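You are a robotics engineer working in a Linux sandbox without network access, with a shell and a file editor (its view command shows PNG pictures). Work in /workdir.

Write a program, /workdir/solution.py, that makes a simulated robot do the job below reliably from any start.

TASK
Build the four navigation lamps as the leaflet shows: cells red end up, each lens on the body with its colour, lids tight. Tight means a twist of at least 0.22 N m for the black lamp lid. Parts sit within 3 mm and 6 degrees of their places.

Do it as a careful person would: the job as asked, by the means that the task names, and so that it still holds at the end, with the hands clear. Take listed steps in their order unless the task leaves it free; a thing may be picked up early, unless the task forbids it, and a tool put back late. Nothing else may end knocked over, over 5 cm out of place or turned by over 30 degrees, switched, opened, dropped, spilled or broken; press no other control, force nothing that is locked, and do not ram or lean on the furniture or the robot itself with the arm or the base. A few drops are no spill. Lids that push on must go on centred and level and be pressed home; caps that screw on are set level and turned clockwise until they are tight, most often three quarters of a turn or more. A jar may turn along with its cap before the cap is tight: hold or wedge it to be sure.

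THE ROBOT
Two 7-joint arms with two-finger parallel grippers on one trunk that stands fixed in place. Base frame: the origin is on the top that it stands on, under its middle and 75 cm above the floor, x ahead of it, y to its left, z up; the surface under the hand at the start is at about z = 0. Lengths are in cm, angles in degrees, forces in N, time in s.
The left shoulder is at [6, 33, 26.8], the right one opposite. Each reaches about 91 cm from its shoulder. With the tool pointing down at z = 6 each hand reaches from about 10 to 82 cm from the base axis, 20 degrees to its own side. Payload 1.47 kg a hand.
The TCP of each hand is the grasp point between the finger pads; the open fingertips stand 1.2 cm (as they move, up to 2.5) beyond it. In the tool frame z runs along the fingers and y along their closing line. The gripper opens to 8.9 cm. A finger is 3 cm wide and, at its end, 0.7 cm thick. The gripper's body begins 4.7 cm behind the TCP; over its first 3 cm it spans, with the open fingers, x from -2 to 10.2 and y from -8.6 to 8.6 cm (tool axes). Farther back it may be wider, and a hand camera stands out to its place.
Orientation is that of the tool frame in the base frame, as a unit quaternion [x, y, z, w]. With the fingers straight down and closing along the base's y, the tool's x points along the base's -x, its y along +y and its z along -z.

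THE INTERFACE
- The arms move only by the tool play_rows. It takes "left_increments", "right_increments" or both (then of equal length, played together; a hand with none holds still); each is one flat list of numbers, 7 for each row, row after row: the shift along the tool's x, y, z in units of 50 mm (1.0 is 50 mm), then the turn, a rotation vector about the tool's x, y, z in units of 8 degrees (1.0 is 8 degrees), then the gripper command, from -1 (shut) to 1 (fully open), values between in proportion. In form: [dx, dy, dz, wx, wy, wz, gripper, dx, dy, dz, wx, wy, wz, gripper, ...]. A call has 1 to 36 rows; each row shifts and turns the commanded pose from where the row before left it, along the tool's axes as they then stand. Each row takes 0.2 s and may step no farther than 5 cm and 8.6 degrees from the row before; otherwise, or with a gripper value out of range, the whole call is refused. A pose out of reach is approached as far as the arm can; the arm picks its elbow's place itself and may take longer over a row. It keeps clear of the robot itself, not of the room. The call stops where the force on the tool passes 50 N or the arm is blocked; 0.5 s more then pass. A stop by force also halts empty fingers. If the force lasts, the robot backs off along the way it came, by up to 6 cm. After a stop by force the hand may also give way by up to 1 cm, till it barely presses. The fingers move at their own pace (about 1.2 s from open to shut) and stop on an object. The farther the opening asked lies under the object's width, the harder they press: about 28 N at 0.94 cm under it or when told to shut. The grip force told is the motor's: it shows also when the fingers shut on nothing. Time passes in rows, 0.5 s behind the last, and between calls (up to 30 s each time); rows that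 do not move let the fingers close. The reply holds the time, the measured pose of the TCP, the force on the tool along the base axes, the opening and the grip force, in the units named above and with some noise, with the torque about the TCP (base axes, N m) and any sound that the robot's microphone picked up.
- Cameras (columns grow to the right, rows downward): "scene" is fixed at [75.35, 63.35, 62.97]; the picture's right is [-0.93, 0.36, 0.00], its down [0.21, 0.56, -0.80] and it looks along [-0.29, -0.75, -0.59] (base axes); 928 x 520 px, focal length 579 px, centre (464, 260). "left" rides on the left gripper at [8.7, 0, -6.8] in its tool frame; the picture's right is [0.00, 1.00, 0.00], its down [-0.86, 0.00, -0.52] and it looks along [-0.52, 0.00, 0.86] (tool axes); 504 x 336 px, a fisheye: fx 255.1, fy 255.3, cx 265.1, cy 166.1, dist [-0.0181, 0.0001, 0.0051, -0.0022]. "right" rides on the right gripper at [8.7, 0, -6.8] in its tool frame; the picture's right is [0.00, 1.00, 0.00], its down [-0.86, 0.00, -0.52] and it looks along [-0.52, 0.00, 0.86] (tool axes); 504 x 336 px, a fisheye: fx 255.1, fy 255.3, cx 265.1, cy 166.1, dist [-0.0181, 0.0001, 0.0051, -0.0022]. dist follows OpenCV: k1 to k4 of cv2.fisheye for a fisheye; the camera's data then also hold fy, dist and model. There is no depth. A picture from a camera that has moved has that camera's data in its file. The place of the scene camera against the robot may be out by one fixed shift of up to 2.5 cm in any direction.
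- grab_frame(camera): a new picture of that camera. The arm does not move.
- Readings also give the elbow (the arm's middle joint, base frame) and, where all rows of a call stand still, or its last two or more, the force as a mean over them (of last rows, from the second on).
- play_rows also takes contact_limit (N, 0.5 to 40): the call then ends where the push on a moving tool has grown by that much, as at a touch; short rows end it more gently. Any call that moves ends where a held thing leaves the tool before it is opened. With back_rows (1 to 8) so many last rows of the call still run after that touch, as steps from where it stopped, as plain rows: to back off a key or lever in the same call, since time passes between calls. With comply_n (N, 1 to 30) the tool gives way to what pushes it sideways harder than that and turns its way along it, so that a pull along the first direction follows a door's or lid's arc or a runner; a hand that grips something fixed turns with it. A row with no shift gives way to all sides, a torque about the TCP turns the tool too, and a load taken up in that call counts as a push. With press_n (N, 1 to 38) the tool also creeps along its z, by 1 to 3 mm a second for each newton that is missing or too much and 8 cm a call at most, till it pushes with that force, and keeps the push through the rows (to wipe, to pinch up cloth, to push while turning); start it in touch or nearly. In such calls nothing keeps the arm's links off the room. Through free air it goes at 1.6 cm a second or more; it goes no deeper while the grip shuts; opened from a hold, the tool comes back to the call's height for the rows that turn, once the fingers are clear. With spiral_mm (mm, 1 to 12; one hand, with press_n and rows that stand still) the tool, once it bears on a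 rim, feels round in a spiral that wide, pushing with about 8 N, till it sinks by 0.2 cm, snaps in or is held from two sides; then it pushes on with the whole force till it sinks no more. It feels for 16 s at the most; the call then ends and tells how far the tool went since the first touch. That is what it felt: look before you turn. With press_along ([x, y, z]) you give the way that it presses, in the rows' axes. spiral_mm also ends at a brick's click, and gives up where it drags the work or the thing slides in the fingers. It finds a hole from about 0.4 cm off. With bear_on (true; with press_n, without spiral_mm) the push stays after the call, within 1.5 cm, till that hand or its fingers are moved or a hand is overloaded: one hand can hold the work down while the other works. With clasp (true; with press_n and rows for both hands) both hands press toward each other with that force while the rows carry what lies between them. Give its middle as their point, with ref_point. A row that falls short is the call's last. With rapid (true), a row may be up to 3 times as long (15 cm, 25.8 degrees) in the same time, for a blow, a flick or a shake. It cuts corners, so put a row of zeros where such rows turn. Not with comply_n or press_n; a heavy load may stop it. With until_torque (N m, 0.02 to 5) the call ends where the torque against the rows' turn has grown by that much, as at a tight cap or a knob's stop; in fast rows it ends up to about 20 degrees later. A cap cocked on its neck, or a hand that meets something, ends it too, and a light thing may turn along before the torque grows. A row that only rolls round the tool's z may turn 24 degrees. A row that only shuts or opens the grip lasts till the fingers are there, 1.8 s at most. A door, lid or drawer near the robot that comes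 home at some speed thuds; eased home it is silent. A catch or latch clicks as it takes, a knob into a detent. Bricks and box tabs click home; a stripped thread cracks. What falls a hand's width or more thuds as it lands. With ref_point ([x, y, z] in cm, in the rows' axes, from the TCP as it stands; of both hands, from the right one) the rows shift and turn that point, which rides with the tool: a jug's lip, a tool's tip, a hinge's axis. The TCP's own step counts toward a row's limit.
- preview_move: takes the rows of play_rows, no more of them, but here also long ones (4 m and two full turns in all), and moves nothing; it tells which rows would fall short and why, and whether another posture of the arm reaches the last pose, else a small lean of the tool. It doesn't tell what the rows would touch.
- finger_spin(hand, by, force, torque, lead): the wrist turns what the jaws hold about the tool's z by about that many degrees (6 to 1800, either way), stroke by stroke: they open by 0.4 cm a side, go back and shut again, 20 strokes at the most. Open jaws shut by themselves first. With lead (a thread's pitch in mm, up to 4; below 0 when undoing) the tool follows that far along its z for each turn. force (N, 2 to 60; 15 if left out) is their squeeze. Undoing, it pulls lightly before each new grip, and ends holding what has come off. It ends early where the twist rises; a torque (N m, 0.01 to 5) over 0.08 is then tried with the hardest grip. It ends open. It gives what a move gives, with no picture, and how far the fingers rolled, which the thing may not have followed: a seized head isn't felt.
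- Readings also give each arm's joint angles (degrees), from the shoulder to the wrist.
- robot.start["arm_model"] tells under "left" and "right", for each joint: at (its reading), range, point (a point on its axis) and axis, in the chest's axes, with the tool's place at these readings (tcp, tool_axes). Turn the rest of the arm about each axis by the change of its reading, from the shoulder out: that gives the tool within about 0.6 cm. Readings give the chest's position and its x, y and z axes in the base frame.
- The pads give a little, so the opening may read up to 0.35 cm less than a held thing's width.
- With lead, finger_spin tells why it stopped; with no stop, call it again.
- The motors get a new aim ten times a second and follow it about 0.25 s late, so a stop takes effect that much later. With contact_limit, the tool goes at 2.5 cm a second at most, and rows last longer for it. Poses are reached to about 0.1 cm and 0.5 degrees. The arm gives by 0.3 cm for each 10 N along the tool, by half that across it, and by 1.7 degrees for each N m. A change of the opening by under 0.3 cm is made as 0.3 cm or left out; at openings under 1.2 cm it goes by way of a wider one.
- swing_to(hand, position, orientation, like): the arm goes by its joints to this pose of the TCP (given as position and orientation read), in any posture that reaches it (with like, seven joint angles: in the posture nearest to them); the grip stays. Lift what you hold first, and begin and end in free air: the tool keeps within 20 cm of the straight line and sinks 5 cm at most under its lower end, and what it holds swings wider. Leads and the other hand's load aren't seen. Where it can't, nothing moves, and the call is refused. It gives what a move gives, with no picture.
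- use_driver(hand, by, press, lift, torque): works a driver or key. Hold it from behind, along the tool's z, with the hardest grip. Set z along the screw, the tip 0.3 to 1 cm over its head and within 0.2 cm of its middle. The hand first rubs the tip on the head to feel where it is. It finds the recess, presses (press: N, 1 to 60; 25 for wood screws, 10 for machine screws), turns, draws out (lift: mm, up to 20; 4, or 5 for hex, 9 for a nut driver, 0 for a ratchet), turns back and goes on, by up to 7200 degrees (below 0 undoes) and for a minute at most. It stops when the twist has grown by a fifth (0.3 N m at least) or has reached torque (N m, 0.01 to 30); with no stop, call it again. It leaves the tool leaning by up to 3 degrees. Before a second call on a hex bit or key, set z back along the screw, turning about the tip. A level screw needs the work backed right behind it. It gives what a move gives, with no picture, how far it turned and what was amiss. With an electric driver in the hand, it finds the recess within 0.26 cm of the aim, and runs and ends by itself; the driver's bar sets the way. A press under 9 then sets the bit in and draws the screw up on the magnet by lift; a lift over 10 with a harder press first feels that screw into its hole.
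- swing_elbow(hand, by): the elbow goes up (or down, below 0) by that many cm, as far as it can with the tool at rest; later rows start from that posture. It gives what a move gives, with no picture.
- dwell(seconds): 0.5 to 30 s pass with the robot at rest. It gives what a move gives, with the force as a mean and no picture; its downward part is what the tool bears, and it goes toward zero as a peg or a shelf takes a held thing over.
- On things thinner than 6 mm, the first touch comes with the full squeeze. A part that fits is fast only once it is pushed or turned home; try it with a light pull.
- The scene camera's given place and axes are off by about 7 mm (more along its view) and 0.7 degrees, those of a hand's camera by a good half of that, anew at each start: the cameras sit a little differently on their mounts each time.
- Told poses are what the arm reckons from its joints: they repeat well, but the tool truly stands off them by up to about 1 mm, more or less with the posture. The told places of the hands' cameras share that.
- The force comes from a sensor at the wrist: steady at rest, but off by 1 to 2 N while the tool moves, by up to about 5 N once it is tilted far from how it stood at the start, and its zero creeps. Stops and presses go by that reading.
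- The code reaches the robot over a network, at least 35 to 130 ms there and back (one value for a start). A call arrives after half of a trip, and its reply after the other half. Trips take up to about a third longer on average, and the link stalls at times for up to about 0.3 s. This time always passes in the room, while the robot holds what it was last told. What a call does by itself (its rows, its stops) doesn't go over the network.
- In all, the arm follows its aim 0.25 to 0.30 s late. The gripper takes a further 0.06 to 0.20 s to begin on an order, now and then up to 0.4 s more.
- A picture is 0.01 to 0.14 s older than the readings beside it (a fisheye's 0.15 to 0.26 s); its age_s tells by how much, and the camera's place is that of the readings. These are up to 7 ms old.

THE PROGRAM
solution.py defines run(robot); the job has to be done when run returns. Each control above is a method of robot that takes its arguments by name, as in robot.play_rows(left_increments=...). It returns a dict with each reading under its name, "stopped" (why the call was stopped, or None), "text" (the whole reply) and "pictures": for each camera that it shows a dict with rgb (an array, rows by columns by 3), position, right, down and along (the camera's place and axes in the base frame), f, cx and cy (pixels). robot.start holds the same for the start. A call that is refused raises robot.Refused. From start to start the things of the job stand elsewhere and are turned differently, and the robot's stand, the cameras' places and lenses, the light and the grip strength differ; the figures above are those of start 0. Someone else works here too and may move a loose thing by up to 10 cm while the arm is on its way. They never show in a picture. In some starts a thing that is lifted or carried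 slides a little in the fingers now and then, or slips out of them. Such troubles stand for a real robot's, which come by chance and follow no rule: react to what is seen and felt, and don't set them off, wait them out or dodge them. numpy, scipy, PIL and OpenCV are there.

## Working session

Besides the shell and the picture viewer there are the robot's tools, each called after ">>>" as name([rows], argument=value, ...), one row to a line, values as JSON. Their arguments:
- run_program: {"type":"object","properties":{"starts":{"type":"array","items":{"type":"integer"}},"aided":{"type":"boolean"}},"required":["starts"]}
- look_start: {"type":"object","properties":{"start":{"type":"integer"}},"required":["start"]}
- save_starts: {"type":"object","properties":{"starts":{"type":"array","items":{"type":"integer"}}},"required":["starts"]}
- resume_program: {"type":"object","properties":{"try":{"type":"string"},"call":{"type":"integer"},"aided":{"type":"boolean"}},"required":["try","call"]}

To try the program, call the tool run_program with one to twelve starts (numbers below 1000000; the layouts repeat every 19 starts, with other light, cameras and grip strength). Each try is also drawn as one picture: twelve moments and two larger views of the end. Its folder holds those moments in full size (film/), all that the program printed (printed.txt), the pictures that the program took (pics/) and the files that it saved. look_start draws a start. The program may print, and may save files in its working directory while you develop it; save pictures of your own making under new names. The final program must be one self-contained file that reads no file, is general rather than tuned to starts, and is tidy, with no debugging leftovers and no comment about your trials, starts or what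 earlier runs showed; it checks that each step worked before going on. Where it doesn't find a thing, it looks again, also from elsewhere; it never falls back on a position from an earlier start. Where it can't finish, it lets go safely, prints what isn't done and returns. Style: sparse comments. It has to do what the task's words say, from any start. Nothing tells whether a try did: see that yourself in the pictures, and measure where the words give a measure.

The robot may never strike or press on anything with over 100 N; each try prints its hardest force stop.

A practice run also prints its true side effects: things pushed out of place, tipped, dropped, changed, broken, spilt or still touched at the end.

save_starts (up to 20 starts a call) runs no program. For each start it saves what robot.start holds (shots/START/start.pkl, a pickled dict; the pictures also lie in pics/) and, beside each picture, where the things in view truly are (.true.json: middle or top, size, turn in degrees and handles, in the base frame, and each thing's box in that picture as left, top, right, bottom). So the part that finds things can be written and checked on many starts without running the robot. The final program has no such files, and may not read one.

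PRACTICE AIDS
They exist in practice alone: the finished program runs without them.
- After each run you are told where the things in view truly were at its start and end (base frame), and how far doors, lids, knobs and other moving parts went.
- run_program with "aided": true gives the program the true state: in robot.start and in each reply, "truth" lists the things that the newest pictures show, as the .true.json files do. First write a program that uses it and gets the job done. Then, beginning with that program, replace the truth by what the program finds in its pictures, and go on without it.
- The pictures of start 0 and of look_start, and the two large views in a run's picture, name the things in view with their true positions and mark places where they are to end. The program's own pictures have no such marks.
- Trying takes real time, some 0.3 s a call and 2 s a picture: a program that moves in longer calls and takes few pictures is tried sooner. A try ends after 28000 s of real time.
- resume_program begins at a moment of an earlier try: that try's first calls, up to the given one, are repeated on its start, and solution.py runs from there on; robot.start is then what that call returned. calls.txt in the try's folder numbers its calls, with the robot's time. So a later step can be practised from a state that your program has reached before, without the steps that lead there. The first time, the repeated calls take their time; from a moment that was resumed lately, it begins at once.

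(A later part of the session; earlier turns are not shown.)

>>> run_program(starts=[35,206,212,214,23,200,27,30,20,26,32,36], aided=true)

```text
start 35: the program ran to its end; ended at 1606 s after 975 calls; force stops 0; side effects: none; picture: runs/030_start35/film.png
truly, at the start (base frame, cm): lamp rack middle [51.0, -13.0, 5.5], turned 88.0 degrees; blue cell middle [55.0, -46.5, 3.4], turned 90.0 degrees; blue cell middle [55.0, -41.5, 3.4], turned 90.0 degrees; blue cell middle [55.0, -36.5, 3.4], turned 90.0 degrees; blue cell middle [55.0, -31.5, 3.4], turned 90.0 degrees; blue cell middle [50.0, -46.5, 3.4], turned 90.0 degrees; blue cell middle [50.0, -41.5, 3.4], turned 90.0 degrees; blue cell middle [50.0, -36.5, 3.4], turned 90.0 degrees; blue cell middle [43.1, -27.6, 3.4], turned -139.0 degrees; white led ring middle [44.2, -44.0, 1.6], turned 90.0 degrees; white led ring middle [44.2, -34.0, 1.6], turned 90.0 degrees; white led ring middle [27.7, -41.1, 0.7], turned 54.0 degrees; white led ring middle [31.7, -31.3, 0.7], turned 82.0 degrees; yellow lens middle [46.5, 15.0, 3.2], turned 90.0 degrees; white lens middle [26.4, 21.6, 2.3], turned -108.0 degrees; red lens middle [38.0, 15.0, 3.2], turned 90.0 degrees
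truly, at the end (base frame, cm): lamp rack middle [51.0, -13.0, 5.5], turned 88.0 degrees; blue cell middle [45.7, -8.0, 4.5], turned -166.0 degrees; blue cell middle [45.8, -5.6, 4.5], turned 178.0 degrees; blue cell middle [45.3, -17.7, 4.5], turned -36.0 degrees; blue cell middle [55.8, -6.0, 4.5], turned 178.0 degrees; blue cell middle [55.7, -8.3, 4.5], turned -168.0 degrees; blue cell middle [55.4, -18.0, 4.5], turned -177.0 degrees; blue cell middle [55.3, -20.3, 4.5], turned -129.0 degrees; blue cell middle [45.3, -20.0, 4.5], turned -59.0 degrees; white led ring middle [45.4, -18.8, 7.7], turned 36.0 degrees; white led ring middle [55.8, -7.2, 7.7], turned 120.0 degrees; white led ring middle [45.7, -6.9, 7.7], turned 57.0 degrees; white led ring middle [55.3, -19.2, 7.7], turned 96.0 degrees; yellow lens middle [45.6, 7.8, 7.8], turned 88.0 degrees; white lens middle [29.4, 17.4, 2.6], turned -89.0 degrees; red lens middle [49.6, 3.2, 3.5], turned -52.0 degrees
drops {'cell': 5, 'ring': 3, 'lens': 3} failed ['lens@1157 ()', 'lens@1291 ()', 'lens@1412 ()', 'lens@1600 ()']
All four lamps are built.
filled 20 {'take': 30, 'search_near': 14, 'search_all': 9, 'find_rack': 9, 'lose': 3, 'set_down': 4, 'push_home': 15} slid 0 left 0 swings 80 cpu 70

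start 206: the program ran to its end; ended at 1538 s after 830 calls; force stops 0; side effects: none; picture: runs/030_start206/film.png
truly, at the start (base frame, cm): lamp rack middle [51.0, -13.0, 5.5], turned 88.0 degrees; blue cell middle [55.0, -46.5, 3.4], turned 90.0 degrees; blue cell middle [55.0, -41.5, 3.4], turned 90.0 degrees; blue cell middle [55.0, -36.5, 3.4], turned 90.0 degrees; blue cell middle [55.0, -31.5, 3.4], turned 90.0 degrees; blue cell middle [50.0, -46.5, 3.4], turned 90.0 degrees; blue cell middle [50.0, -41.5, 3.4], turned 90.0 degrees; blue cell middle [50.0, -36.5, 3.4], turned 90.0 degrees; blue cell middle [43.1, -27.6, 3.4], turned -139.0 degrees; white led ring middle [44.2, -44.0, 1.6], turned 90.0 degrees; white led ring middle [44.2, -34.0, 1.6], turned 90.0 degrees; white led ring middle [27.7, -41.1, 0.7], turned 54.0 degrees; white led ring middle [31.7, -31.3, 0.7], turned 82.0 degrees; yellow lens middle [46.5, 15.0, 3.2], turned 90.0 degrees; white lens middle [26.4, 21.6, 2.3], turned -108.0 degrees; red lens middle [38.0, 15.0, 3.2], turned 90.0 degrees
truly, at the end (base frame, cm): lamp rack middle [50.9, -13.0, 5.5], turned 88.0 degrees; yellow lens middle [45.2, -18.8, 7.5], turned 62.0 degrees; white lens middle [45.7, -6.8, 7.5], turned -138.0 degrees; red lens middle [55.1, -19.3, 7.5], turned -45.0 degrees; green lens middle [55.7, -7.2, 7.5], turned 74.0 degrees; black lamp lid middle [55.6, -7.2, 10.7], turned -178.0 degrees; black lamp lid middle [45.1, -18.8, 10.7], turned 0.0 degrees; black lamp lid middle [55.1, -19.2, 10.7], turned 95.0 degrees; black lamp lid middle [45.7, -6.8, 10.7], turned 165.0 degrees; used spark plug middle [34.0, 54.5, 4.5], turned 0.0 degrees; used spark plug middle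 [37.6, 54.5, 4.5], turned 0.0 degrees; spark plug block middle [37.6, 54.5, 1.5], turned 0.0 degrees; cell board middle [47.5, -39.0, 1.3], turned 90.0 degrees; plug tester hood middle [13.2, 65.0, 12.7], turned to -0.0 degrees (shut 0.0, open 100.0); spark plug tester test key middle [21.6, 67.2, 5.0], slid to -0.0 (shut 0.0, open 0.2); spark plug tester middle [15.5, 65.0, 6.8], turned 90.0 degrees
truly, parts that move: plug tester hood turns from 0 (shut) to 100 (open) degrees: -0 at the start, -0 to -0 on the way, -0 at the end; spark plug tester test key slides from 0 (shut) to 2 (open) mm: -0 at the start, -0 to -0 on the way, -0 at the end
drops {'cell': 5, 'ring': 2, 'lens': 2, 'lid': 2} failed []
All four lamps are built.
filled 20 {'take': 38, 'search_near': 11, 'search_all': 0, 'find_rack': 10, 'lose': 0, 'set_down': 6, 'push_home': 22} slid 1 left 0 swings 42 cpu 46

start 212: the program ran to its end; ended at 2713 s after 1744 calls; force stops 0; side effects: none; picture: runs/030_start212/film.png
truly, at the start (base frame, cm): lamp rack middle [52.8, -1.8, 5.5], turned 88.0 degrees; blue cell middle [55.0, -36.5, 3.4], turned 90.0 degrees; blue cell middle [55.0, -31.5, 3.4], turned 90.0 degrees; blue cell middle [55.0, -26.5, 3.4], turned 90.0 degrees; blue cell middle [55.0, -21.5, 3.4], turned 90.0 degrees; blue cell middle [50.0, -36.5, 3.4], turned 90.0 degrees; blue cell middle [50.0, -31.5, 3.4], turned 90.0 degrees; blue cell middle [50.0, -26.5, 3.4], turned 90.0 degrees; blue cell middle [50.0, -21.5, 3.4], turned 90.0 degrees; white led ring middle [44.2, -34.0, 1.6], turned 90.0 degrees; white led ring middle [43.4, -19.5, 1.6], turned 73.0 degrees; white led ring middle [28.9, -36.4, 0.7], turned -84.0 degrees; white led ring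 middle [33.6, -20.6, 1.3], turned 65.0 degrees; yellow lens middle [46.5, 25.0, 3.2], turned 90.0 degrees; white lens middle [38.0, 16.2, 3.2], turned 90.0 degrees; red lens middle [25.3, 25.5, 2.3], turned -120.0 degrees
truly, at the end (base frame, cm): lamp rack middle [52.7, -1.7, 5.5], turned 88.0 degrees; white led ring middle [47.4, 4.4, 7.7], turned -46.0 degrees; white led ring middle [38.0, -20.0, 2.6], turned -60.0 degrees; yellow lens middle [47.0, -7.6, 7.5], turned 56.0 degrees; white lens middle [47.4, 4.4, 7.5], turned 93.0 degrees; red lens middle [57.0, -7.8, 7.5], turned -90.0 degrees; green lens middle [57.5, 4.1, 7.5], turned 94.0 degrees; black lamp lid middle [57.4, 4.1, 10.7], turned 170.0 degrees; black lamp lid middle [47.0, -7.6, 10.7], turned -132.0 degrees; black lamp lid middle [56.0, -1.4, 2.2], turned 178.0 degrees; black lamp lid middle [57.0, -7.9, 10.7], turned -177.0 degrees; cell board middle [47.5, -29.0, 1.3], turned 90.0 degrees; spark plug block middle [37.6, 64.5, 1.5], turned 0.0 degrees; lens board middle [47.5, 25.0, 0.5], turned 90.0 degrees; plug tester hood middle [13.2, 75.0, 12.7], turned to -0.0 degrees (shut 0.0, open 100.0); spark plug tester test key middle [21.6, 77.2, 5.0], slid to -0.0 (shut 0.0, open 0.2)
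truly, parts that move: plug tester hood turns from 0 (shut) to 100 (open) degrees: -0 at the start, -0 to -0 on the way, -0 at the end; spark plug tester test key slides from 0 (shut) to 2 (open) mm: -0 at the start, -0 to -0 on the way, -0 at the end
drops {'cell': 5, 'ring': 2, 'lens': 3, 'lid': 3} failed ['cell@2644 (cell[55.62, -13.98, 0.63]/[0.998, -0.046, -0.031])', 'ring@3339 ()', 'lid@3998 (lid[55.9, -1.41, 1.65]/[0.02, -0.093, 0.995])']
All four lamps are built.
filled 20 {'take': 62, 'search_near': 21, 'search_all': 2, 'find_rack': 16, 'lose': 4, 'set_down': 26, 'push_home': 242} slid 4 left 0 swings 30 cpu 143

start 214: the program ran to its end; ended at 1655 s after 934 calls; force stops 0; side effects: none; picture: runs/030_start214/film.png
truly, at the start (base frame, cm): lamp rack middle [57.6, 7.2, 5.5], turned -177.0 degrees; blue cell middle [69.7, -17.6, 2.5], turned -164.0 degrees; blue cell middle [60.0, -21.5, 3.4], turned 90.0 degrees; blue cell middle [66.6, -18.8, 2.5], turned -79.0 degrees; blue cell middle [60.0, -11.5, 3.4], turned 90.0 degrees; blue cell middle [55.0, -26.5, 3.4], turned 90.0 degrees; blue cell middle [55.0, -21.5, 3.4], turned 90.0 degrees; blue cell middle [55.0, -16.5, 3.4], turned 90.0 degrees; blue cell middle [55.0, -11.5, 3.4], turned 90.0 degrees; white led ring middle [49.2, -24.0, 1.6], turned 90.0 degrees; white led ring middle [49.2, -10.8, 1.6], turned 141.0 degrees; white led ring middle [42.7, -24.0, 1.6], turned 90.0 degrees; white led ring middle [33.8, -25.8, 0.7], turned 80.0 degrees; yellow lens middle [51.5, 35.0, 3.2], turned 90.0 degrees; white lens middle [40.1, 24.2, 3.2], turned 77.0 degrees; red lens middle [20.8, 35.5, 2.3], turned -58.0 degrees
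truly, at the end (base frame, cm): lamp rack middle [57.6, 7.2, 5.5], turned -177.0 degrees; yellow lens middle [63.8, 2.0, 7.5], turned 60.0 degrees; white lens middle [51.8, 1.4, 7.5], turned 38.0 degrees; red lens middle [63.4, 12.0, 7.5], turned 130.0 degrees; green lens middle [51.4, 11.5, 7.5], turned 75.0 degrees; black lamp lid middle [51.3, 11.4, 10.7], turned -161.0 degrees; black lamp lid middle [51.8, 1.4, 10.7], turned 136.0 degrees; black lamp lid middle [63.8, 2.0, 10.7], turned -178.0 degrees; black lamp lid middle [63.3, 12.0, 10.7], turned -176.0 degrees; lens board middle [52.5, 35.0, 0.5], turned 90.0 degrees; lamp leaflet middle [24.2, 7.1, 13.3], turned 89.0 degrees; used spark plug middle [39.0, 74.5, 4.5], turned 0.0 degrees; cell board middle [52.5, -19.0, 1.3], turned 90.0 degrees; used spark plug middle [42.6, 74.5, 4.5], turned 0.0 degrees; spark plug block middle [42.6, 74.5, 1.5], turned 0.0 degrees; trolling motor tiller middle [34.4, -81.3, 5.6], turned to -35.0 degrees (shut -35.0, open 35.0)
truly, parts that move: trolling motor tiller turns from -35 (shut) to 35 (open) degrees: -35 at the start, -35 to -35 on the way, -35 at the end
drops {'cell': 5, 'ring': 3, 'lens': 2, 'lid': 3} failed []
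All four lamps are built.
filled 20 {'take': 46, 'search_near': 14, 'search_all': 0, 'find_rack': 10, 'lose': 1, 'set_down': 12, 'push_home': 21} slid 4 left 0 swings 27 cpu 77

start 23: the program ran to its end; ended at 2108 s after 1210 calls; force stops 0; side effects: none; picture: runs/030_start23/film.png
truly, at the start (base frame, cm): lamp rack middle [56.7, -2.5, 5.5], turned 88.0 degrees; blue cell middle [69.6, -33.0, 2.5], turned 88.0 degrees; blue cell middle [70.6, -28.2, 2.5], turned 76.0 degrees; blue cell middle [66.5, -24.4, 2.5], turned -45.0 degrees; blue cell middle [59.5, -21.9, 3.4], turned 90.0 degrees; blue cell middle [54.5, -36.8, 3.4], turned 90.0 degrees; blue cell middle [54.5, -31.8, 3.4], turned 90.0 degrees; blue cell middle [54.5, -26.8, 3.4], turned 90.0 degrees; blue cell middle [54.5, -21.8, 3.4], turned 90.0 degrees; white led ring middle [48.7, -34.3, 1.6], turned 90.0 degrees; white led ring middle [49.5, -21.1, 1.6], turned 99.0 degrees; white led ring middle [30.8, -28.3, 0.7], turned 57.0 degrees; white led ring middle [42.0, -21.2, 1.6], turned 17.0 degrees; yellow lens middle [51.0, 24.7, 3.2], turned 90.0 degrees; white lens middle [42.5, 15.9, 3.2], turned 90.0 degrees; red lens middle [42.5, 24.7, 3.2], turned 90.0 degrees
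truly, at the end (base frame, cm): lamp rack middle [56.6, -2.5, 5.5], turned 88.0 degrees; white led ring middle [61.6, 33.8, 2.7], turned 28.0 degrees; yellow lens middle [51.0, -8.3, 7.5], turned 76.0 degrees; white lens middle [51.4, 3.7, 7.5], turned 104.0 degrees; red lens middle [60.9, -8.8, 7.5], turned 180.0 degrees; green lens middle [61.4, 3.2, 7.5], turned 87.0 degrees; black lamp lid middle [60.9, -8.7, 10.7], turned 156.0 degrees; black lamp lid middle [61.4, 3.3, 10.7], turned 179.0 degrees; black lamp lid middle [51.4, 3.7, 10.7], turned -169.0 degrees; black lamp lid middle [50.9, -8.3, 10.7], turned -123.0 degrees; spark plug block middle [42.6, 64.5, 1.5], turned 0.0 degrees; cell board middle [52.0, -29.3, 1.3], turned 90.0 degrees; lens board middle [52.0, 24.7, 0.5], turned 90.0 degrees; plug tester hood middle [18.2, 75.0, 12.7], turned to -0.0 degrees (shut 0.0, open 100.0); spark plug tester middle [20.5, 75.0, 6.8], turned 90.0 degrees; lamp leaflet middle [26.3, 1.6, 13.3], turned 91.0 degrees
truly, parts that move: plug tester hood turns from 0 (shut) to 100 (open) degrees: -0 at the start, -0 to -0 on the way, -0 at the end
drops {'cell': 4, 'ring': 3, 'lens': 3, 'lid': 4} failed ['ring@1505 ()']
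All four lamps are built.
filled 20 {'take': 55, 'search_near': 18, 'search_all': 2, 'find_rack': 11, 'lose': 3, 'set_down': 15, 'push_home': 20} slid 3 left 0 swings 101 cpu 118

start 200: the program ran to its end; ended at 2707 s after 1917 calls; force stops 0; side effects: none; picture: runs/030_start200/film.png
truly, at the start (base frame, cm): lamp rack middle [56.0, 7.5, 5.5], turned 90.0 degrees; blue cell middle [60.0, -26.5, 3.4], turned 90.0 degrees; blue cell middle [69.1, -20.7, 2.5], turned -170.0 degrees; blue cell middle [68.6, -16.0, 0.7], turned 88.0 degrees; blue cell middle [60.0, -11.5, 3.4], turned 90.0 degrees; blue cell middle [55.0, -26.5, 3.4], turned 90.0 degrees; blue cell middle [55.0, -21.5, 3.4], turned 90.0 degrees; blue cell middle [55.0, -16.5, 3.4], turned 90.0 degrees; blue cell middle [57.6, -7.8, 3.4], turned 33.0 degrees; white led ring middle [49.2, -24.0, 1.6], turned 90.0 degrees; white led ring middle [48.4, -12.3, 1.6], turned -175.0 degrees; white led ring middle [30.7, -24.2, 0.7], turned 114.0 degrees; white led ring middle [34.1, -18.0, 0.7], turned 89.0 degrees; yellow lens middle [51.5, 35.0, 3.2], turned 90.0 degrees; white lens middle [43.0, 26.2, 3.2], turned 90.0 degrees; red lens middle [43.0, 35.0, 3.2], turned 90.0 degrees
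truly, at the end (base frame, cm): lamp rack middle [56.0, 7.5, 5.5], turned 90.0 degrees; yellow lens middle [50.4, 1.5, 7.5], turned -115.0 degrees; white lens middle [50.5, 13.4, 7.5], turned 79.0 degrees; red lens middle [60.4, 1.5, 7.5], turned 61.0 degrees; green lens middle [60.5, 13.5, 7.5], turned 159.0 degrees; black lamp lid middle [60.5, 13.5, 10.7], turned 169.0 degrees; black lamp lid middle [60.5, 1.5, 10.7], turned 147.0 degrees; black lamp lid middle [50.5, 1.5, 10.7], turned -127.0 degrees; black lamp lid middle [50.5, 13.5, 10.7], turned 129.0 degrees; lens board middle [52.5, 35.0, 0.5], turned 90.0 degrees; lamp leaflet middle [26.6, 7.8, 13.3], turned 90.0 degrees; cell board middle [52.5, -19.0, 1.3], turned 90.0 degrees; trolling motor tiller middle [34.4, -81.3, 5.6], turned to -35.0 degrees (shut -35.0, open 35.0)
truly, parts that move: trolling motor tiller turns from -35 (shut) to 35 (open) degrees: -35 at the start, -35 to -35 on the way, -35 at the end
drops {'cell': 4, 'ring': 3, 'lens': 3, 'lid': 4} failed ['cell@2985 (cell[55.06, -26.52, 3.25]/[-0.0, 0.013, 1.0])']
All four lamps are built.
filled 20 {'take': 64, 'search_near': 15, 'search_all': 0, 'find_rack': 10, 'lose': 0, 'set_down': 30, 'push_home': 323} slid 1 left 1 swings 43 cpu 135

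start 27: the program ran to its end; ended at 1968 s after 1089 calls; force stops 0; side effects: none; picture: runs/030_start27/film.png
truly, at the start (base frame, cm): lamp rack middle [60.9, -1.8, 5.5], turned 87.0 degrees; blue cell middle [60.0, -36.5, 3.4], turned 90.0 degrees; blue cell middle [60.0, -31.5, 3.4], turned 90.0 degrees; blue cell middle [60.0, -26.5, 3.4], turned 90.0 degrees; blue cell middle [60.0, -21.5, 3.4], turned 90.0 degrees; blue cell middle [55.0, -36.5, 3.4], turned 90.0 degrees; blue cell middle [55.0, -31.5, 3.4], turned 90.0 degrees; blue cell middle [55.0, -26.5, 3.4], turned 90.0 degrees; blue cell middle [55.0, -21.5, 3.4], turned 90.0 degrees; white led ring middle [49.2, -34.0, 1.6], turned 90.0 degrees; white led ring middle [49.1, -22.2, 1.6], turned -139.0 degrees; white led ring middle [41.7, -17.5, 1.6], turned 29.0 degrees; white led ring middle [42.7, -24.0, 1.6], turned 90.0 degrees; yellow lens middle [51.5, 25.0, 3.2], turned 90.0 degrees; white lens middle [38.9, 12.1, 2.8], turned -44.0 degrees; red lens middle [43.0, 25.0, 3.2], turned 90.0 degrees
truly, at the end (base frame, cm): lamp rack middle [60.9, -1.8, 5.5], turned 87.0 degrees; blue cell middle [65.0, -9.1, 4.5], turned 177.0 degrees; blue cell middle [65.1, -6.7, 4.5], turned 177.0 degrees; white led ring middle [55.6, 4.5, 7.7], turned 0.0 degrees; white led ring middle [65.0, -8.0, 7.7], turned -156.0 degrees; white led ring middle [60.9, -14.2, 1.4], turned 13.0 degrees; yellow lens middle [55.0, -7.5, 7.5], turned -112.0 degrees; white lens middle [44.5, -15.1, 2.6], turned 90.0 degrees; red lens middle [55.7, 4.5, 7.5], turned 168.0 degrees; green lens middle [65.7, 4.0, 7.5], turned 75.0 degrees; black lamp lid middle [47.5, 18.5, 1.9], turned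 125.0 degrees; black lamp lid middle [51.6, 33.8, 1.9], turned 90.0 degrees; black lamp lid middle [55.1, -7.5, 10.8], turned -127.0 degrees; black lamp lid middle [65.7, 4.0, 10.7], turned 180.0 degrees; spark plug block middle [42.6, 64.5, 1.5], turned 0.0 degrees; cell board middle [52.5, -29.0, 1.3], turned 90.0 degrees
drops {'cell': 5, 'ring': 2, 'lens': 3, 'lid': 2} failed ['ring@1274 ()', 'lens@1405 ()', 'lens@1684 ()']
All four lamps are built.
filled 20 {'take': 47, 'search_near': 14, 'search_all': 6, 'find_rack': 10, 'lose': 2, 'set_down': 16, 'push_home': 15} slid 0 left 0 swings 42 cpu 125

start 30: the program ran to its end; ended at 1901 s after 1090 calls; force stops 0; side effects: lamp cell3 on the floor; picture: runs/030_start30/film.png
truly, at the start (base frame, cm): lamp rack middle [50.5, 2.3, 5.5], turned 89.0 degrees; blue cell middle [64.1, -29.5, 2.5], turned 125.0 degrees; blue cell middle [55.0, -26.5, 3.4], turned 90.0 degrees; blue cell middle [55.0, -21.5, 3.4], turned 90.0 degrees; blue cell middle [55.0, -16.5, 3.4], turned 90.0 degrees; blue cell middle [50.0, -31.5, 3.4], turned 90.0 degrees; blue cell middle [50.0, -26.5, 3.4], turned 90.0 degrees; blue cell middle [50.0, -21.5, 3.4], turned 90.0 degrees; blue cell middle [50.0, -16.5, 3.4], turned 90.0 degrees; white led ring middle [44.2, -29.0, 1.6], turned 90.0 degrees; white led ring middle [44.2, -19.0, 1.6], turned 90.0 degrees; white led ring middle [29.9, -34.2, 0.7], turned -30.0 degrees; white led ring middle [26.4, -27.2, 0.7], turned 42.0 degrees; yellow lens middle [46.5, 30.0, 3.2], turned 90.0 degrees; white lens middle [33.2, 18.1, 2.8], turned 146.0 degrees; red lens middle [38.0, 30.0, 3.2], turned 90.0 degrees
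truly, at the end (base frame, cm): lamp rack middle [50.5, 2.3, 5.5], turned 89.0 degrees; white led ring middle [45.1, 8.4, 7.7], turned 165.0 degrees; white led ring middle [31.2, -4.8, 0.7], turned -1.0 degrees; yellow lens middle [45.0, -3.7, 7.5], turned -97.0 degrees; white lens middle [45.0, 8.4, 7.5], turned 87.0 degrees; red lens middle [54.9, -3.7, 7.5], turned 59.0 degrees; green lens middle [55.1, 8.3, 7.5], turned 62.0 degrees; black lamp lid middle [55.1, 8.2, 10.7], turned 160.0 degrees; black lamp lid middle [54.9, -3.8, 10.7], turned 141.0 degrees; black lamp lid middle [53.1, 2.2, 2.2], turned 28.0 degrees; black lamp lid middle [44.9, -3.6, 10.7], turned 108.0 degrees; lens board middle [47.5, 30.0, 0.5], turned 90.0 degrees; cell board middle [47.5, -24.0, 1.3], turned 90.0 degrees; spark plug block middle [37.6, 69.5, 1.5], turned 0.0 degrees; plug tester hood middle [13.2, 80.0, 12.7], turned to -0.0 degrees (shut 0.0, open 100.0)
truly, parts that move: plug tester hood turns from 0 (shut) to 100 (open) degrees: -0 at the start, -0 to -0 on the way, -0 at the end
drops {'cell': 5, 'ring': 2, 'lens': 3, 'lid': 3} failed ['cell@1000 ()', 'ring@1285 ()', 'lid@1932 (lid[53.13, 2.18, 2.42]/[-0.001, -0.04, -0.999])']
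All four lamps are built.
filled 20 {'take': 49, 'search_near': 19, 'search_all': 4, 'find_rack': 15, 'lose': 2, 'set_down': 10, 'push_home': 17} slid 3 left 1 swings 60 cpu 107

start 20: the program ran to its end; ended at 2102 s after 1244 calls; force stops 0; side effects: lamp cell3 on the floor; picture: runs/030_start20/film.png
truly, at the start (base frame, cm): lamp rack middle [58.2, 2.8, 5.5], turned 94.0 degrees; blue cell middle [60.0, -31.5, 3.4], turned 90.0 degrees; blue cell middle [60.0, -26.5, 3.4], turned 90.0 degrees; blue cell middle [60.0, -21.5, 3.4], turned 90.0 degrees; blue cell middle [62.9, -13.2, 3.4], turned -131.0 degrees; blue cell middle [55.0, -31.5, 3.4], turned 90.0 degrees; blue cell middle [55.0, -26.5, 3.4], turned 90.0 degrees; blue cell middle [55.0, -21.5, 3.4], turned 90.0 degrees; blue cell middle [49.0, -13.0, 3.4], turned 95.0 degrees; white led ring middle [49.2, -29.0, 1.6], turned 90.0 degrees; white led ring middle [49.2, -19.0, 1.6], turned 90.0 degrees; white led ring middle [34.6, -24.7, 0.7], turned -30.0 degrees; white led ring middle [42.7, -19.0, 1.6], turned 90.0 degrees; yellow lens middle [51.5, 30.0, 3.2], turned 90.0 degrees; white lens middle [41.0, 21.3, 3.2], turned -6.0 degrees; red lens middle [34.4, 28.9, 2.3], turned -98.0 degrees
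truly, at the end (base frame, cm): lamp rack middle [58.1, 2.8, 5.5], turned 94.0 degrees; blue cell middle [86.1, -8.1, -74.3], turned 12.0 degrees; white led ring middle [52.2, 8.5, 7.7], turned 157.0 degrees; yellow lens middle [53.0, -3.5, 7.5], turned 56.0 degrees; white lens middle [52.2, 8.5, 7.5], turned -18.0 degrees; red lens middle [63.0, -2.9, 7.5], turned -113.0 degrees; green lens middle [62.1, 9.0, 7.5], turned 165.0 degrees; black lamp lid middle [63.0, -2.9, 10.7], turned 154.0 degrees; black lamp lid middle [62.2, 9.1, 10.7], turned -179.0 degrees; black lamp lid middle [53.0, -3.6, 10.7], turned -111.0 degrees; black lamp lid middle [58.7, 0.7, 2.2], turned -119.0 degrees; lens board middle [52.5, 30.0, 0.5], turned 90.0 degrees; used spark plug middle [39.0, 69.5, 4.5], turned 0.0 degrees; used spark plug middle [42.6, 69.5, 4.5], turned 0.0 degrees; cell board middle [52.5, -24.0, 1.3], turned 90.0 degrees; spark plug block middle [42.6, 69.5, 1.5], turned 0.0 degrees
drops {'cell': 4, 'ring': 4, 'lens': 3, 'lid': 3} failed ['cell@698 ()', 'ring@1774 (ring[52.9, -3.54, 7.54]/[-0.001, -0.099, 0.995])', 'lid@2354 (lid[58.72, 0.62, 2.42]/[0.028, 0.079, -0.996])']
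All four lamps are built.
filled 20 {'take': 55, 'search_near': 16, 'search_all': 2, 'find_rack': 13, 'lose': 0, 'set_down': 5, 'push_home': 37} slid 4 left 0 swings 30 cpu 79

start 26: the program ran to its end; ended at 2158 s after 1248 calls; force stops 0; side effects: none; picture: runs/030_start26/film.png
truly, at the start (base frame, cm): lamp rack middle [57.2, -7.3, 5.5], turned 90.0 degrees; blue cell middle [60.0, -41.5, 3.4], turned 90.0 degrees; blue cell middle [60.0, -36.5, 3.4], turned 90.0 degrees; blue cell middle [60.0, -31.5, 3.4], turned 90.0 degrees; blue cell middle [60.0, -26.5, 3.4], turned 90.0 degrees; blue cell middle [55.0, -41.5, 3.4], turned 90.0 degrees; blue cell middle [55.0, -36.5, 3.4], turned 90.0 degrees; blue cell middle [55.0, -31.5, 3.4], turned 90.0 degrees; blue cell middle [58.1, -22.4, 3.4], turned 85.0 degrees; white led ring middle [49.2, -39.0, 1.6], turned 90.0 degrees; white led ring middle [49.2, -29.0, 1.6], turned 90.0 degrees; white led ring middle [42.7, -39.0, 1.6], turned 90.0 degrees; white led ring middle [38.4, -27.1, 1.2], turned -36.0 degrees; yellow lens middle [51.5, 20.0, 3.2], turned 90.0 degrees; white lens middle [40.3, 13.6, 3.2], turned 176.0 degrees; red lens middle [27.5, 28.5, 2.3], turned 53.0 degrees
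truly, at the end (base frame, cm): lamp rack middle [57.2, -7.3, 5.5], turned 90.0 degrees; white led ring middle [51.7, -1.3, 9.0], turned 155.0 degrees; yellow lens middle [51.7, -13.3, 7.5], turned 60.0 degrees; white lens middle [51.7, -1.3, 7.5], turned 177.0 degrees; red lens middle [61.7, -13.2, 7.5], turned 47.0 degrees; green lens middle [61.8, -1.3, 7.5], turned 94.0 degrees; black lamp lid middle [61.7, -1.3, 10.7], turned 164.0 degrees; black lamp lid middle [51.7, -13.3, 10.7], turned 177.0 degrees; black lamp lid middle [50.2, 15.8, 3.5], turned 60.0 degrees; black lamp lid middle [61.7, -13.3, 10.7], turned 133.0 degrees; used spark plug middle [39.0, 59.5, 4.5], turned 0.0 degrees; used spark plug middle [42.6, 59.5, 4.5], turned 0.0 degrees; spark plug block middle [42.6, 59.5, 1.5], turned 0.0 degrees; plug tester hood middle [18.2, 70.0, 12.7], turned to -0.0 degrees (shut 0.0, open 100.0); cell board middle [52.5, -34.0, 1.3], turned 90.0 degrees; spark plug tester test key middle [26.6, 72.2, 5.0], slid to -0.0 (shut 0.0, open 0.2)
truly, parts that move: plug tester hood turns from 0 (shut) to 100 (open) degrees: -0 at the start, -0 to -0 on the way, -0 at the end; spark plug tester test key slides from 0 (shut) to 2 (open) mm: -0 at the start, -0 to -0 on the way, -0 at the end
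drops {'cell': 5, 'ring': 2, 'lens': 3, 'lid': 3} failed ['cell@726 ()', 'ring@1145 ()', 'lid@2170 ()']
All four lamps are built.
filled 20 {'take': 50, 'search_near': 19, 'search_all': 6, 'find_rack': 14, 'lose': 1, 'set_down': 12, 'push_home': 18} slid 4 left 1 swings 96 cpu 128

start 32: the program ran to its end; ended at 1856 s after 1040 calls; force stops 0; side effects: none; picture: runs/030_start32/film.png
truly, at the start (base frame, cm): lamp rack middle [51.7, -3.3, 5.5], turned 93.0 degrees; blue cell middle [55.0, -36.5, 3.4], turned 90.0 degrees; blue cell middle [64.1, -30.0, 0.7], turned 91.0 degrees; blue cell middle [55.0, -26.5, 3.4], turned 90.0 degrees; blue cell middle [55.0, -21.5, 3.4], turned 90.0 degrees; blue cell middle [50.0, -36.5, 3.4], turned 90.0 degrees; blue cell middle [50.0, -31.5, 3.4], turned 90.0 degrees; blue cell middle [50.0, -26.5, 3.4], turned 90.0 degrees; blue cell middle [50.0, -21.5, 3.4], turned 90.0 degrees; white led ring middle [44.2, -34.0, 1.6], turned 90.0 degrees; white led ring middle [45.2, -22.1, 1.6], turned -67.0 degrees; white led ring middle [27.1, -35.0, 0.7], turned 104.0 degrees; white led ring middle [37.6, -21.1, 1.6], turned -33.0 degrees; yellow lens middle [46.5, 25.0, 3.2], turned 90.0 degrees; white lens middle [38.0, 16.2, 3.2], turned 90.0 degrees; red lens middle [38.0, 25.0, 3.2], turned 90.0 degrees
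truly, at the end (base frame, cm): lamp rack middle [51.6, -3.3, 5.5], turned 93.0 degrees; yellow lens middle [46.4, -9.6, 7.5], turned 60.0 degrees; white lens middle [45.8, 2.4, 7.5], turned 78.0 degrees; red lens middle [56.5, -8.9, 7.5], turned -52.0 degrees; green lens middle [55.8, 3.0, 7.5], turned 90.0 degrees; black lamp lid middle [55.8, 3.0, 10.7], turned -153.0 degrees; black lamp lid middle [45.8, 2.4, 10.7], turned 178.0 degrees; black lamp lid middle [56.5, -9.0, 10.7], turned 64.0 degrees; black lamp lid middle [46.5, -9.6, 10.7], turned 167.0 degrees; used spark plug middle [34.0, 64.5, 4.5], turned 0.0 degrees; used spark plug middle [37.6, 64.5, 4.5], turned 0.0 degrees; cell board middle [47.5, -29.0, 1.3], turned 90.0 degrees; spark plug block middle [37.6, 64.5, 1.5], turned 0.0 degrees; lens board middle [47.5, 25.0, 0.5], turned 90.0 degrees; plug tester hood middle [13.2, 75.0, 12.7], turned to -0.0 degrees (shut 0.0, open 100.0); lamp leaflet middle [19.4, -6.1, 13.3], turned 90.0 degrees
truly, parts that move: plug tester hood turns from 0 (shut) to 100 (open) degrees: -0 at the start, -0 to -0 on the way, -0 at the end
drops {'cell': 6, 'ring': 3, 'lens': 2, 'lid': 3} failed []
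All four lamps are built.
filled 20 {'take': 49, 'search_near': 17, 'search_all': 1, 'find_rack': 14, 'lose': 1, 'set_down': 13, 'push_home': 22} slid 1 left 2 swings 40 cpu 99

start 36: the program ran to its end; ended at 2158 s after 1306 calls; force stops 0; side effects: lamp cell1 on the floor; lamp cell6 on the floor; picture: runs/030_start36/film.png
truly, at the start (base frame, cm): lamp rack middle [56.5, -8.0, 5.5], turned 87.0 degrees; blue cell middle [70.9, -32.7, 2.5], turned 15.0 degrees; blue cell middle [68.4, -28.6, 2.5], turned -165.0 degrees; blue cell middle [60.0, -31.5, 3.4], turned 90.0 degrees; blue cell middle [60.0, -26.5, 3.4], turned 90.0 degrees; blue cell middle [55.0, -41.5, 3.4], turned 90.0 degrees; blue cell middle [55.0, -36.5, 3.4], turned 90.0 degrees; blue cell middle [55.0, -31.5, 3.4], turned 90.0 degrees; blue cell middle [55.0, -26.5, 3.4], turned 90.0 degrees; white led ring middle [49.2, -39.0, 1.6], turned 90.0 degrees; white led ring middle [49.2, -29.0, 1.6], turned 90.0 degrees; white led ring middle [34.8, -43.0, 0.7], turned -66.0 degrees; white led ring middle [40.3, -23.4, 1.6], turned 37.0 degrees; yellow lens middle [51.5, 20.0, 3.2], turned 90.0 degrees; white lens middle [43.0, 11.2, 3.2], turned 90.0 degrees; red lens middle [43.0, 20.0, 3.2], turned 90.0 degrees
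truly, at the end (base frame, cm): lamp rack middle [56.5, -8.1, 5.5], turned 87.0 degrees; blue cell middle [60.7, -13.1, 4.5], turned 178.0 degrees; blue cell middle [60.7, -15.4, 4.5], turned 178.0 degrees; white led ring middle [60.7, -14.3, 7.7], turned -36.0 degrees; yellow lens middle [50.7, -13.8, 7.5], turned 60.0 degrees; white lens middle [51.3, -1.8, 7.5], turned 90.0 degrees; red lens middle [53.0, -8.5, 3.8], turned 11.0 degrees; green lens middle [61.3, -2.3, 7.5], turned 93.0 degrees; black lamp lid middle [61.3, -2.3, 10.7], turned 162.0 degrees; black lamp lid middle [50.7, -13.8, 10.7], turned 154.0 degrees; black lamp lid middle [51.3, -1.8, 10.7], turned -120.0 degrees; black lamp lid middle [55.4, 4.5, 1.8], turned 147.0 degrees; used spark plug middle [39.0, 59.5, 4.5], turned 0.0 degrees; used spark plug middle [42.6, 59.5, 4.5], turned 0.0 degrees; spark plug block middle [42.6, 59.5, 1.5], turned 0.0 degrees; plug tester hood middle [18.2, 70.0, 12.7], turned to -0.0 degrees (shut 0.0, open 100.0)
truly, parts that move: plug tester hood turns from 0 (shut) to 100 (open) degrees: -0 at the start, -0 to -0 on the way, -0 at the end
drops {'cell': 4, 'ring': 4, 'lens': 1, 'lid': 3} failed ['cell@663 ()', 'cell@750 ()', 'ring@1864 (ring[50.65, -13.86, 6.23]/[0.003, 0.014, 1.0])', 'lens@1983 ()']
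All four lamps are built.
filled 20 {'take': 50, 'search_near': 13, 'search_all': 6, 'find_rack': 11, 'lose': 0, 'set_down': 7, 'push_home': 39} slid 1 left 1 swings 48 cpu 94
```

```bash
cd /workdir && ls && wc -l src/*.py && cat mk.sh && cat sk.py
```

```text
camlist.py
cmap.py
conf_t.py
conf_v.py
cover.py
dbg.py
det.py
det2.py
det3.py
det4.py
dev.py
dims.py
dims2.py
end_t.py
err_t.py
ev.py
feas2_t.py
feas_t.py
fit1.py
flip_t.py
foc_t.py
g1.py
g2.py
grip.py
hold_t.py
hv.py
ik_t.py
jt.py
leaf2.py
leaf_t.py
lid2_t.py
lid3_t.py
lid4_t.py
lid_t.py
lidtruth.py
miss2_t.py
miss_t.py
mk.sh
mont.py
ms.py
nl.py
pics
plan_t.py
pos_t.py
prof.py
push_t.py
ref_t.py
ring2_t.py
ring3_t.py
ring_t.py
runs
sh.py
shape_t.py
shots
sk.py
solution.py
solution_024.py
src
src_014
src_021
src_029
start0
stats.py
sub.py
tilt_t.py
v
   198 src/a_core.py
   500 src/b_vision.py
   216 src/b_world.py
   236 src/c_arm.py
   186 src/d_plan.py
   435 src/e_job.py
    20 src/x1.py
    23 src/x2.py
    14 src/x3.py
    44 src/x4.py
    31 src/x5.py
    20 src/x6.py
    23 src/x7.py
    35 src/x8.py
    10 src/x9.py
    45 src/x_base.py
    23 src/x_drop.py
    37 src/x_drop2.py
    23 src/x_flip.py
    83 src/z_dev.py
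  2202 total
#!/bin/sh
# usage: mk.sh [final] ; builds solution.py
cd /workdir; F="src/a_core.py src/b_vision.py src/b_world.py src/c_arm.py src/d_plan.py src/e_job.py"
if [ "$1" = final ]; then cat $F > solution.py; else cat $F src/z_dev.py $1 > solution.py; fi
python -c "import solution" && rm -rf __pycache__
import sys,re
run=sys.argv[1]; a=int(sys.argv[2]); b=int(sys.argv[3]) if len(sys.argv)>3 else 10**9
for i,l in enumerate(open('runs/%s/notes.txt'%run),1):
    if a<=i<=b and re.search(r'>take|<take|<refine|>lose|>search|>set_down|DROPPED|stopped in|>fill|<line_up|<work_in|<screw|^parts|REFUSED|preview|<check_hold True',l):
        l=re.sub(r'J \[[^]]*\]','',l.strip()); l=re.sub(r'stopped in row \d+ \(\w+ hand\): (the force on the tool changed)?','STOP ',l)
        if l.startswith('parts'): l='parts '+' '.join(re.findall(sys.argv[4] if len(sys.argv)>4 else r'cell\[[^ ]*.*?\]/\[.*?\]',l))[-110:]+l[l.index('wanted'):]
        print(i,l[:150])
```

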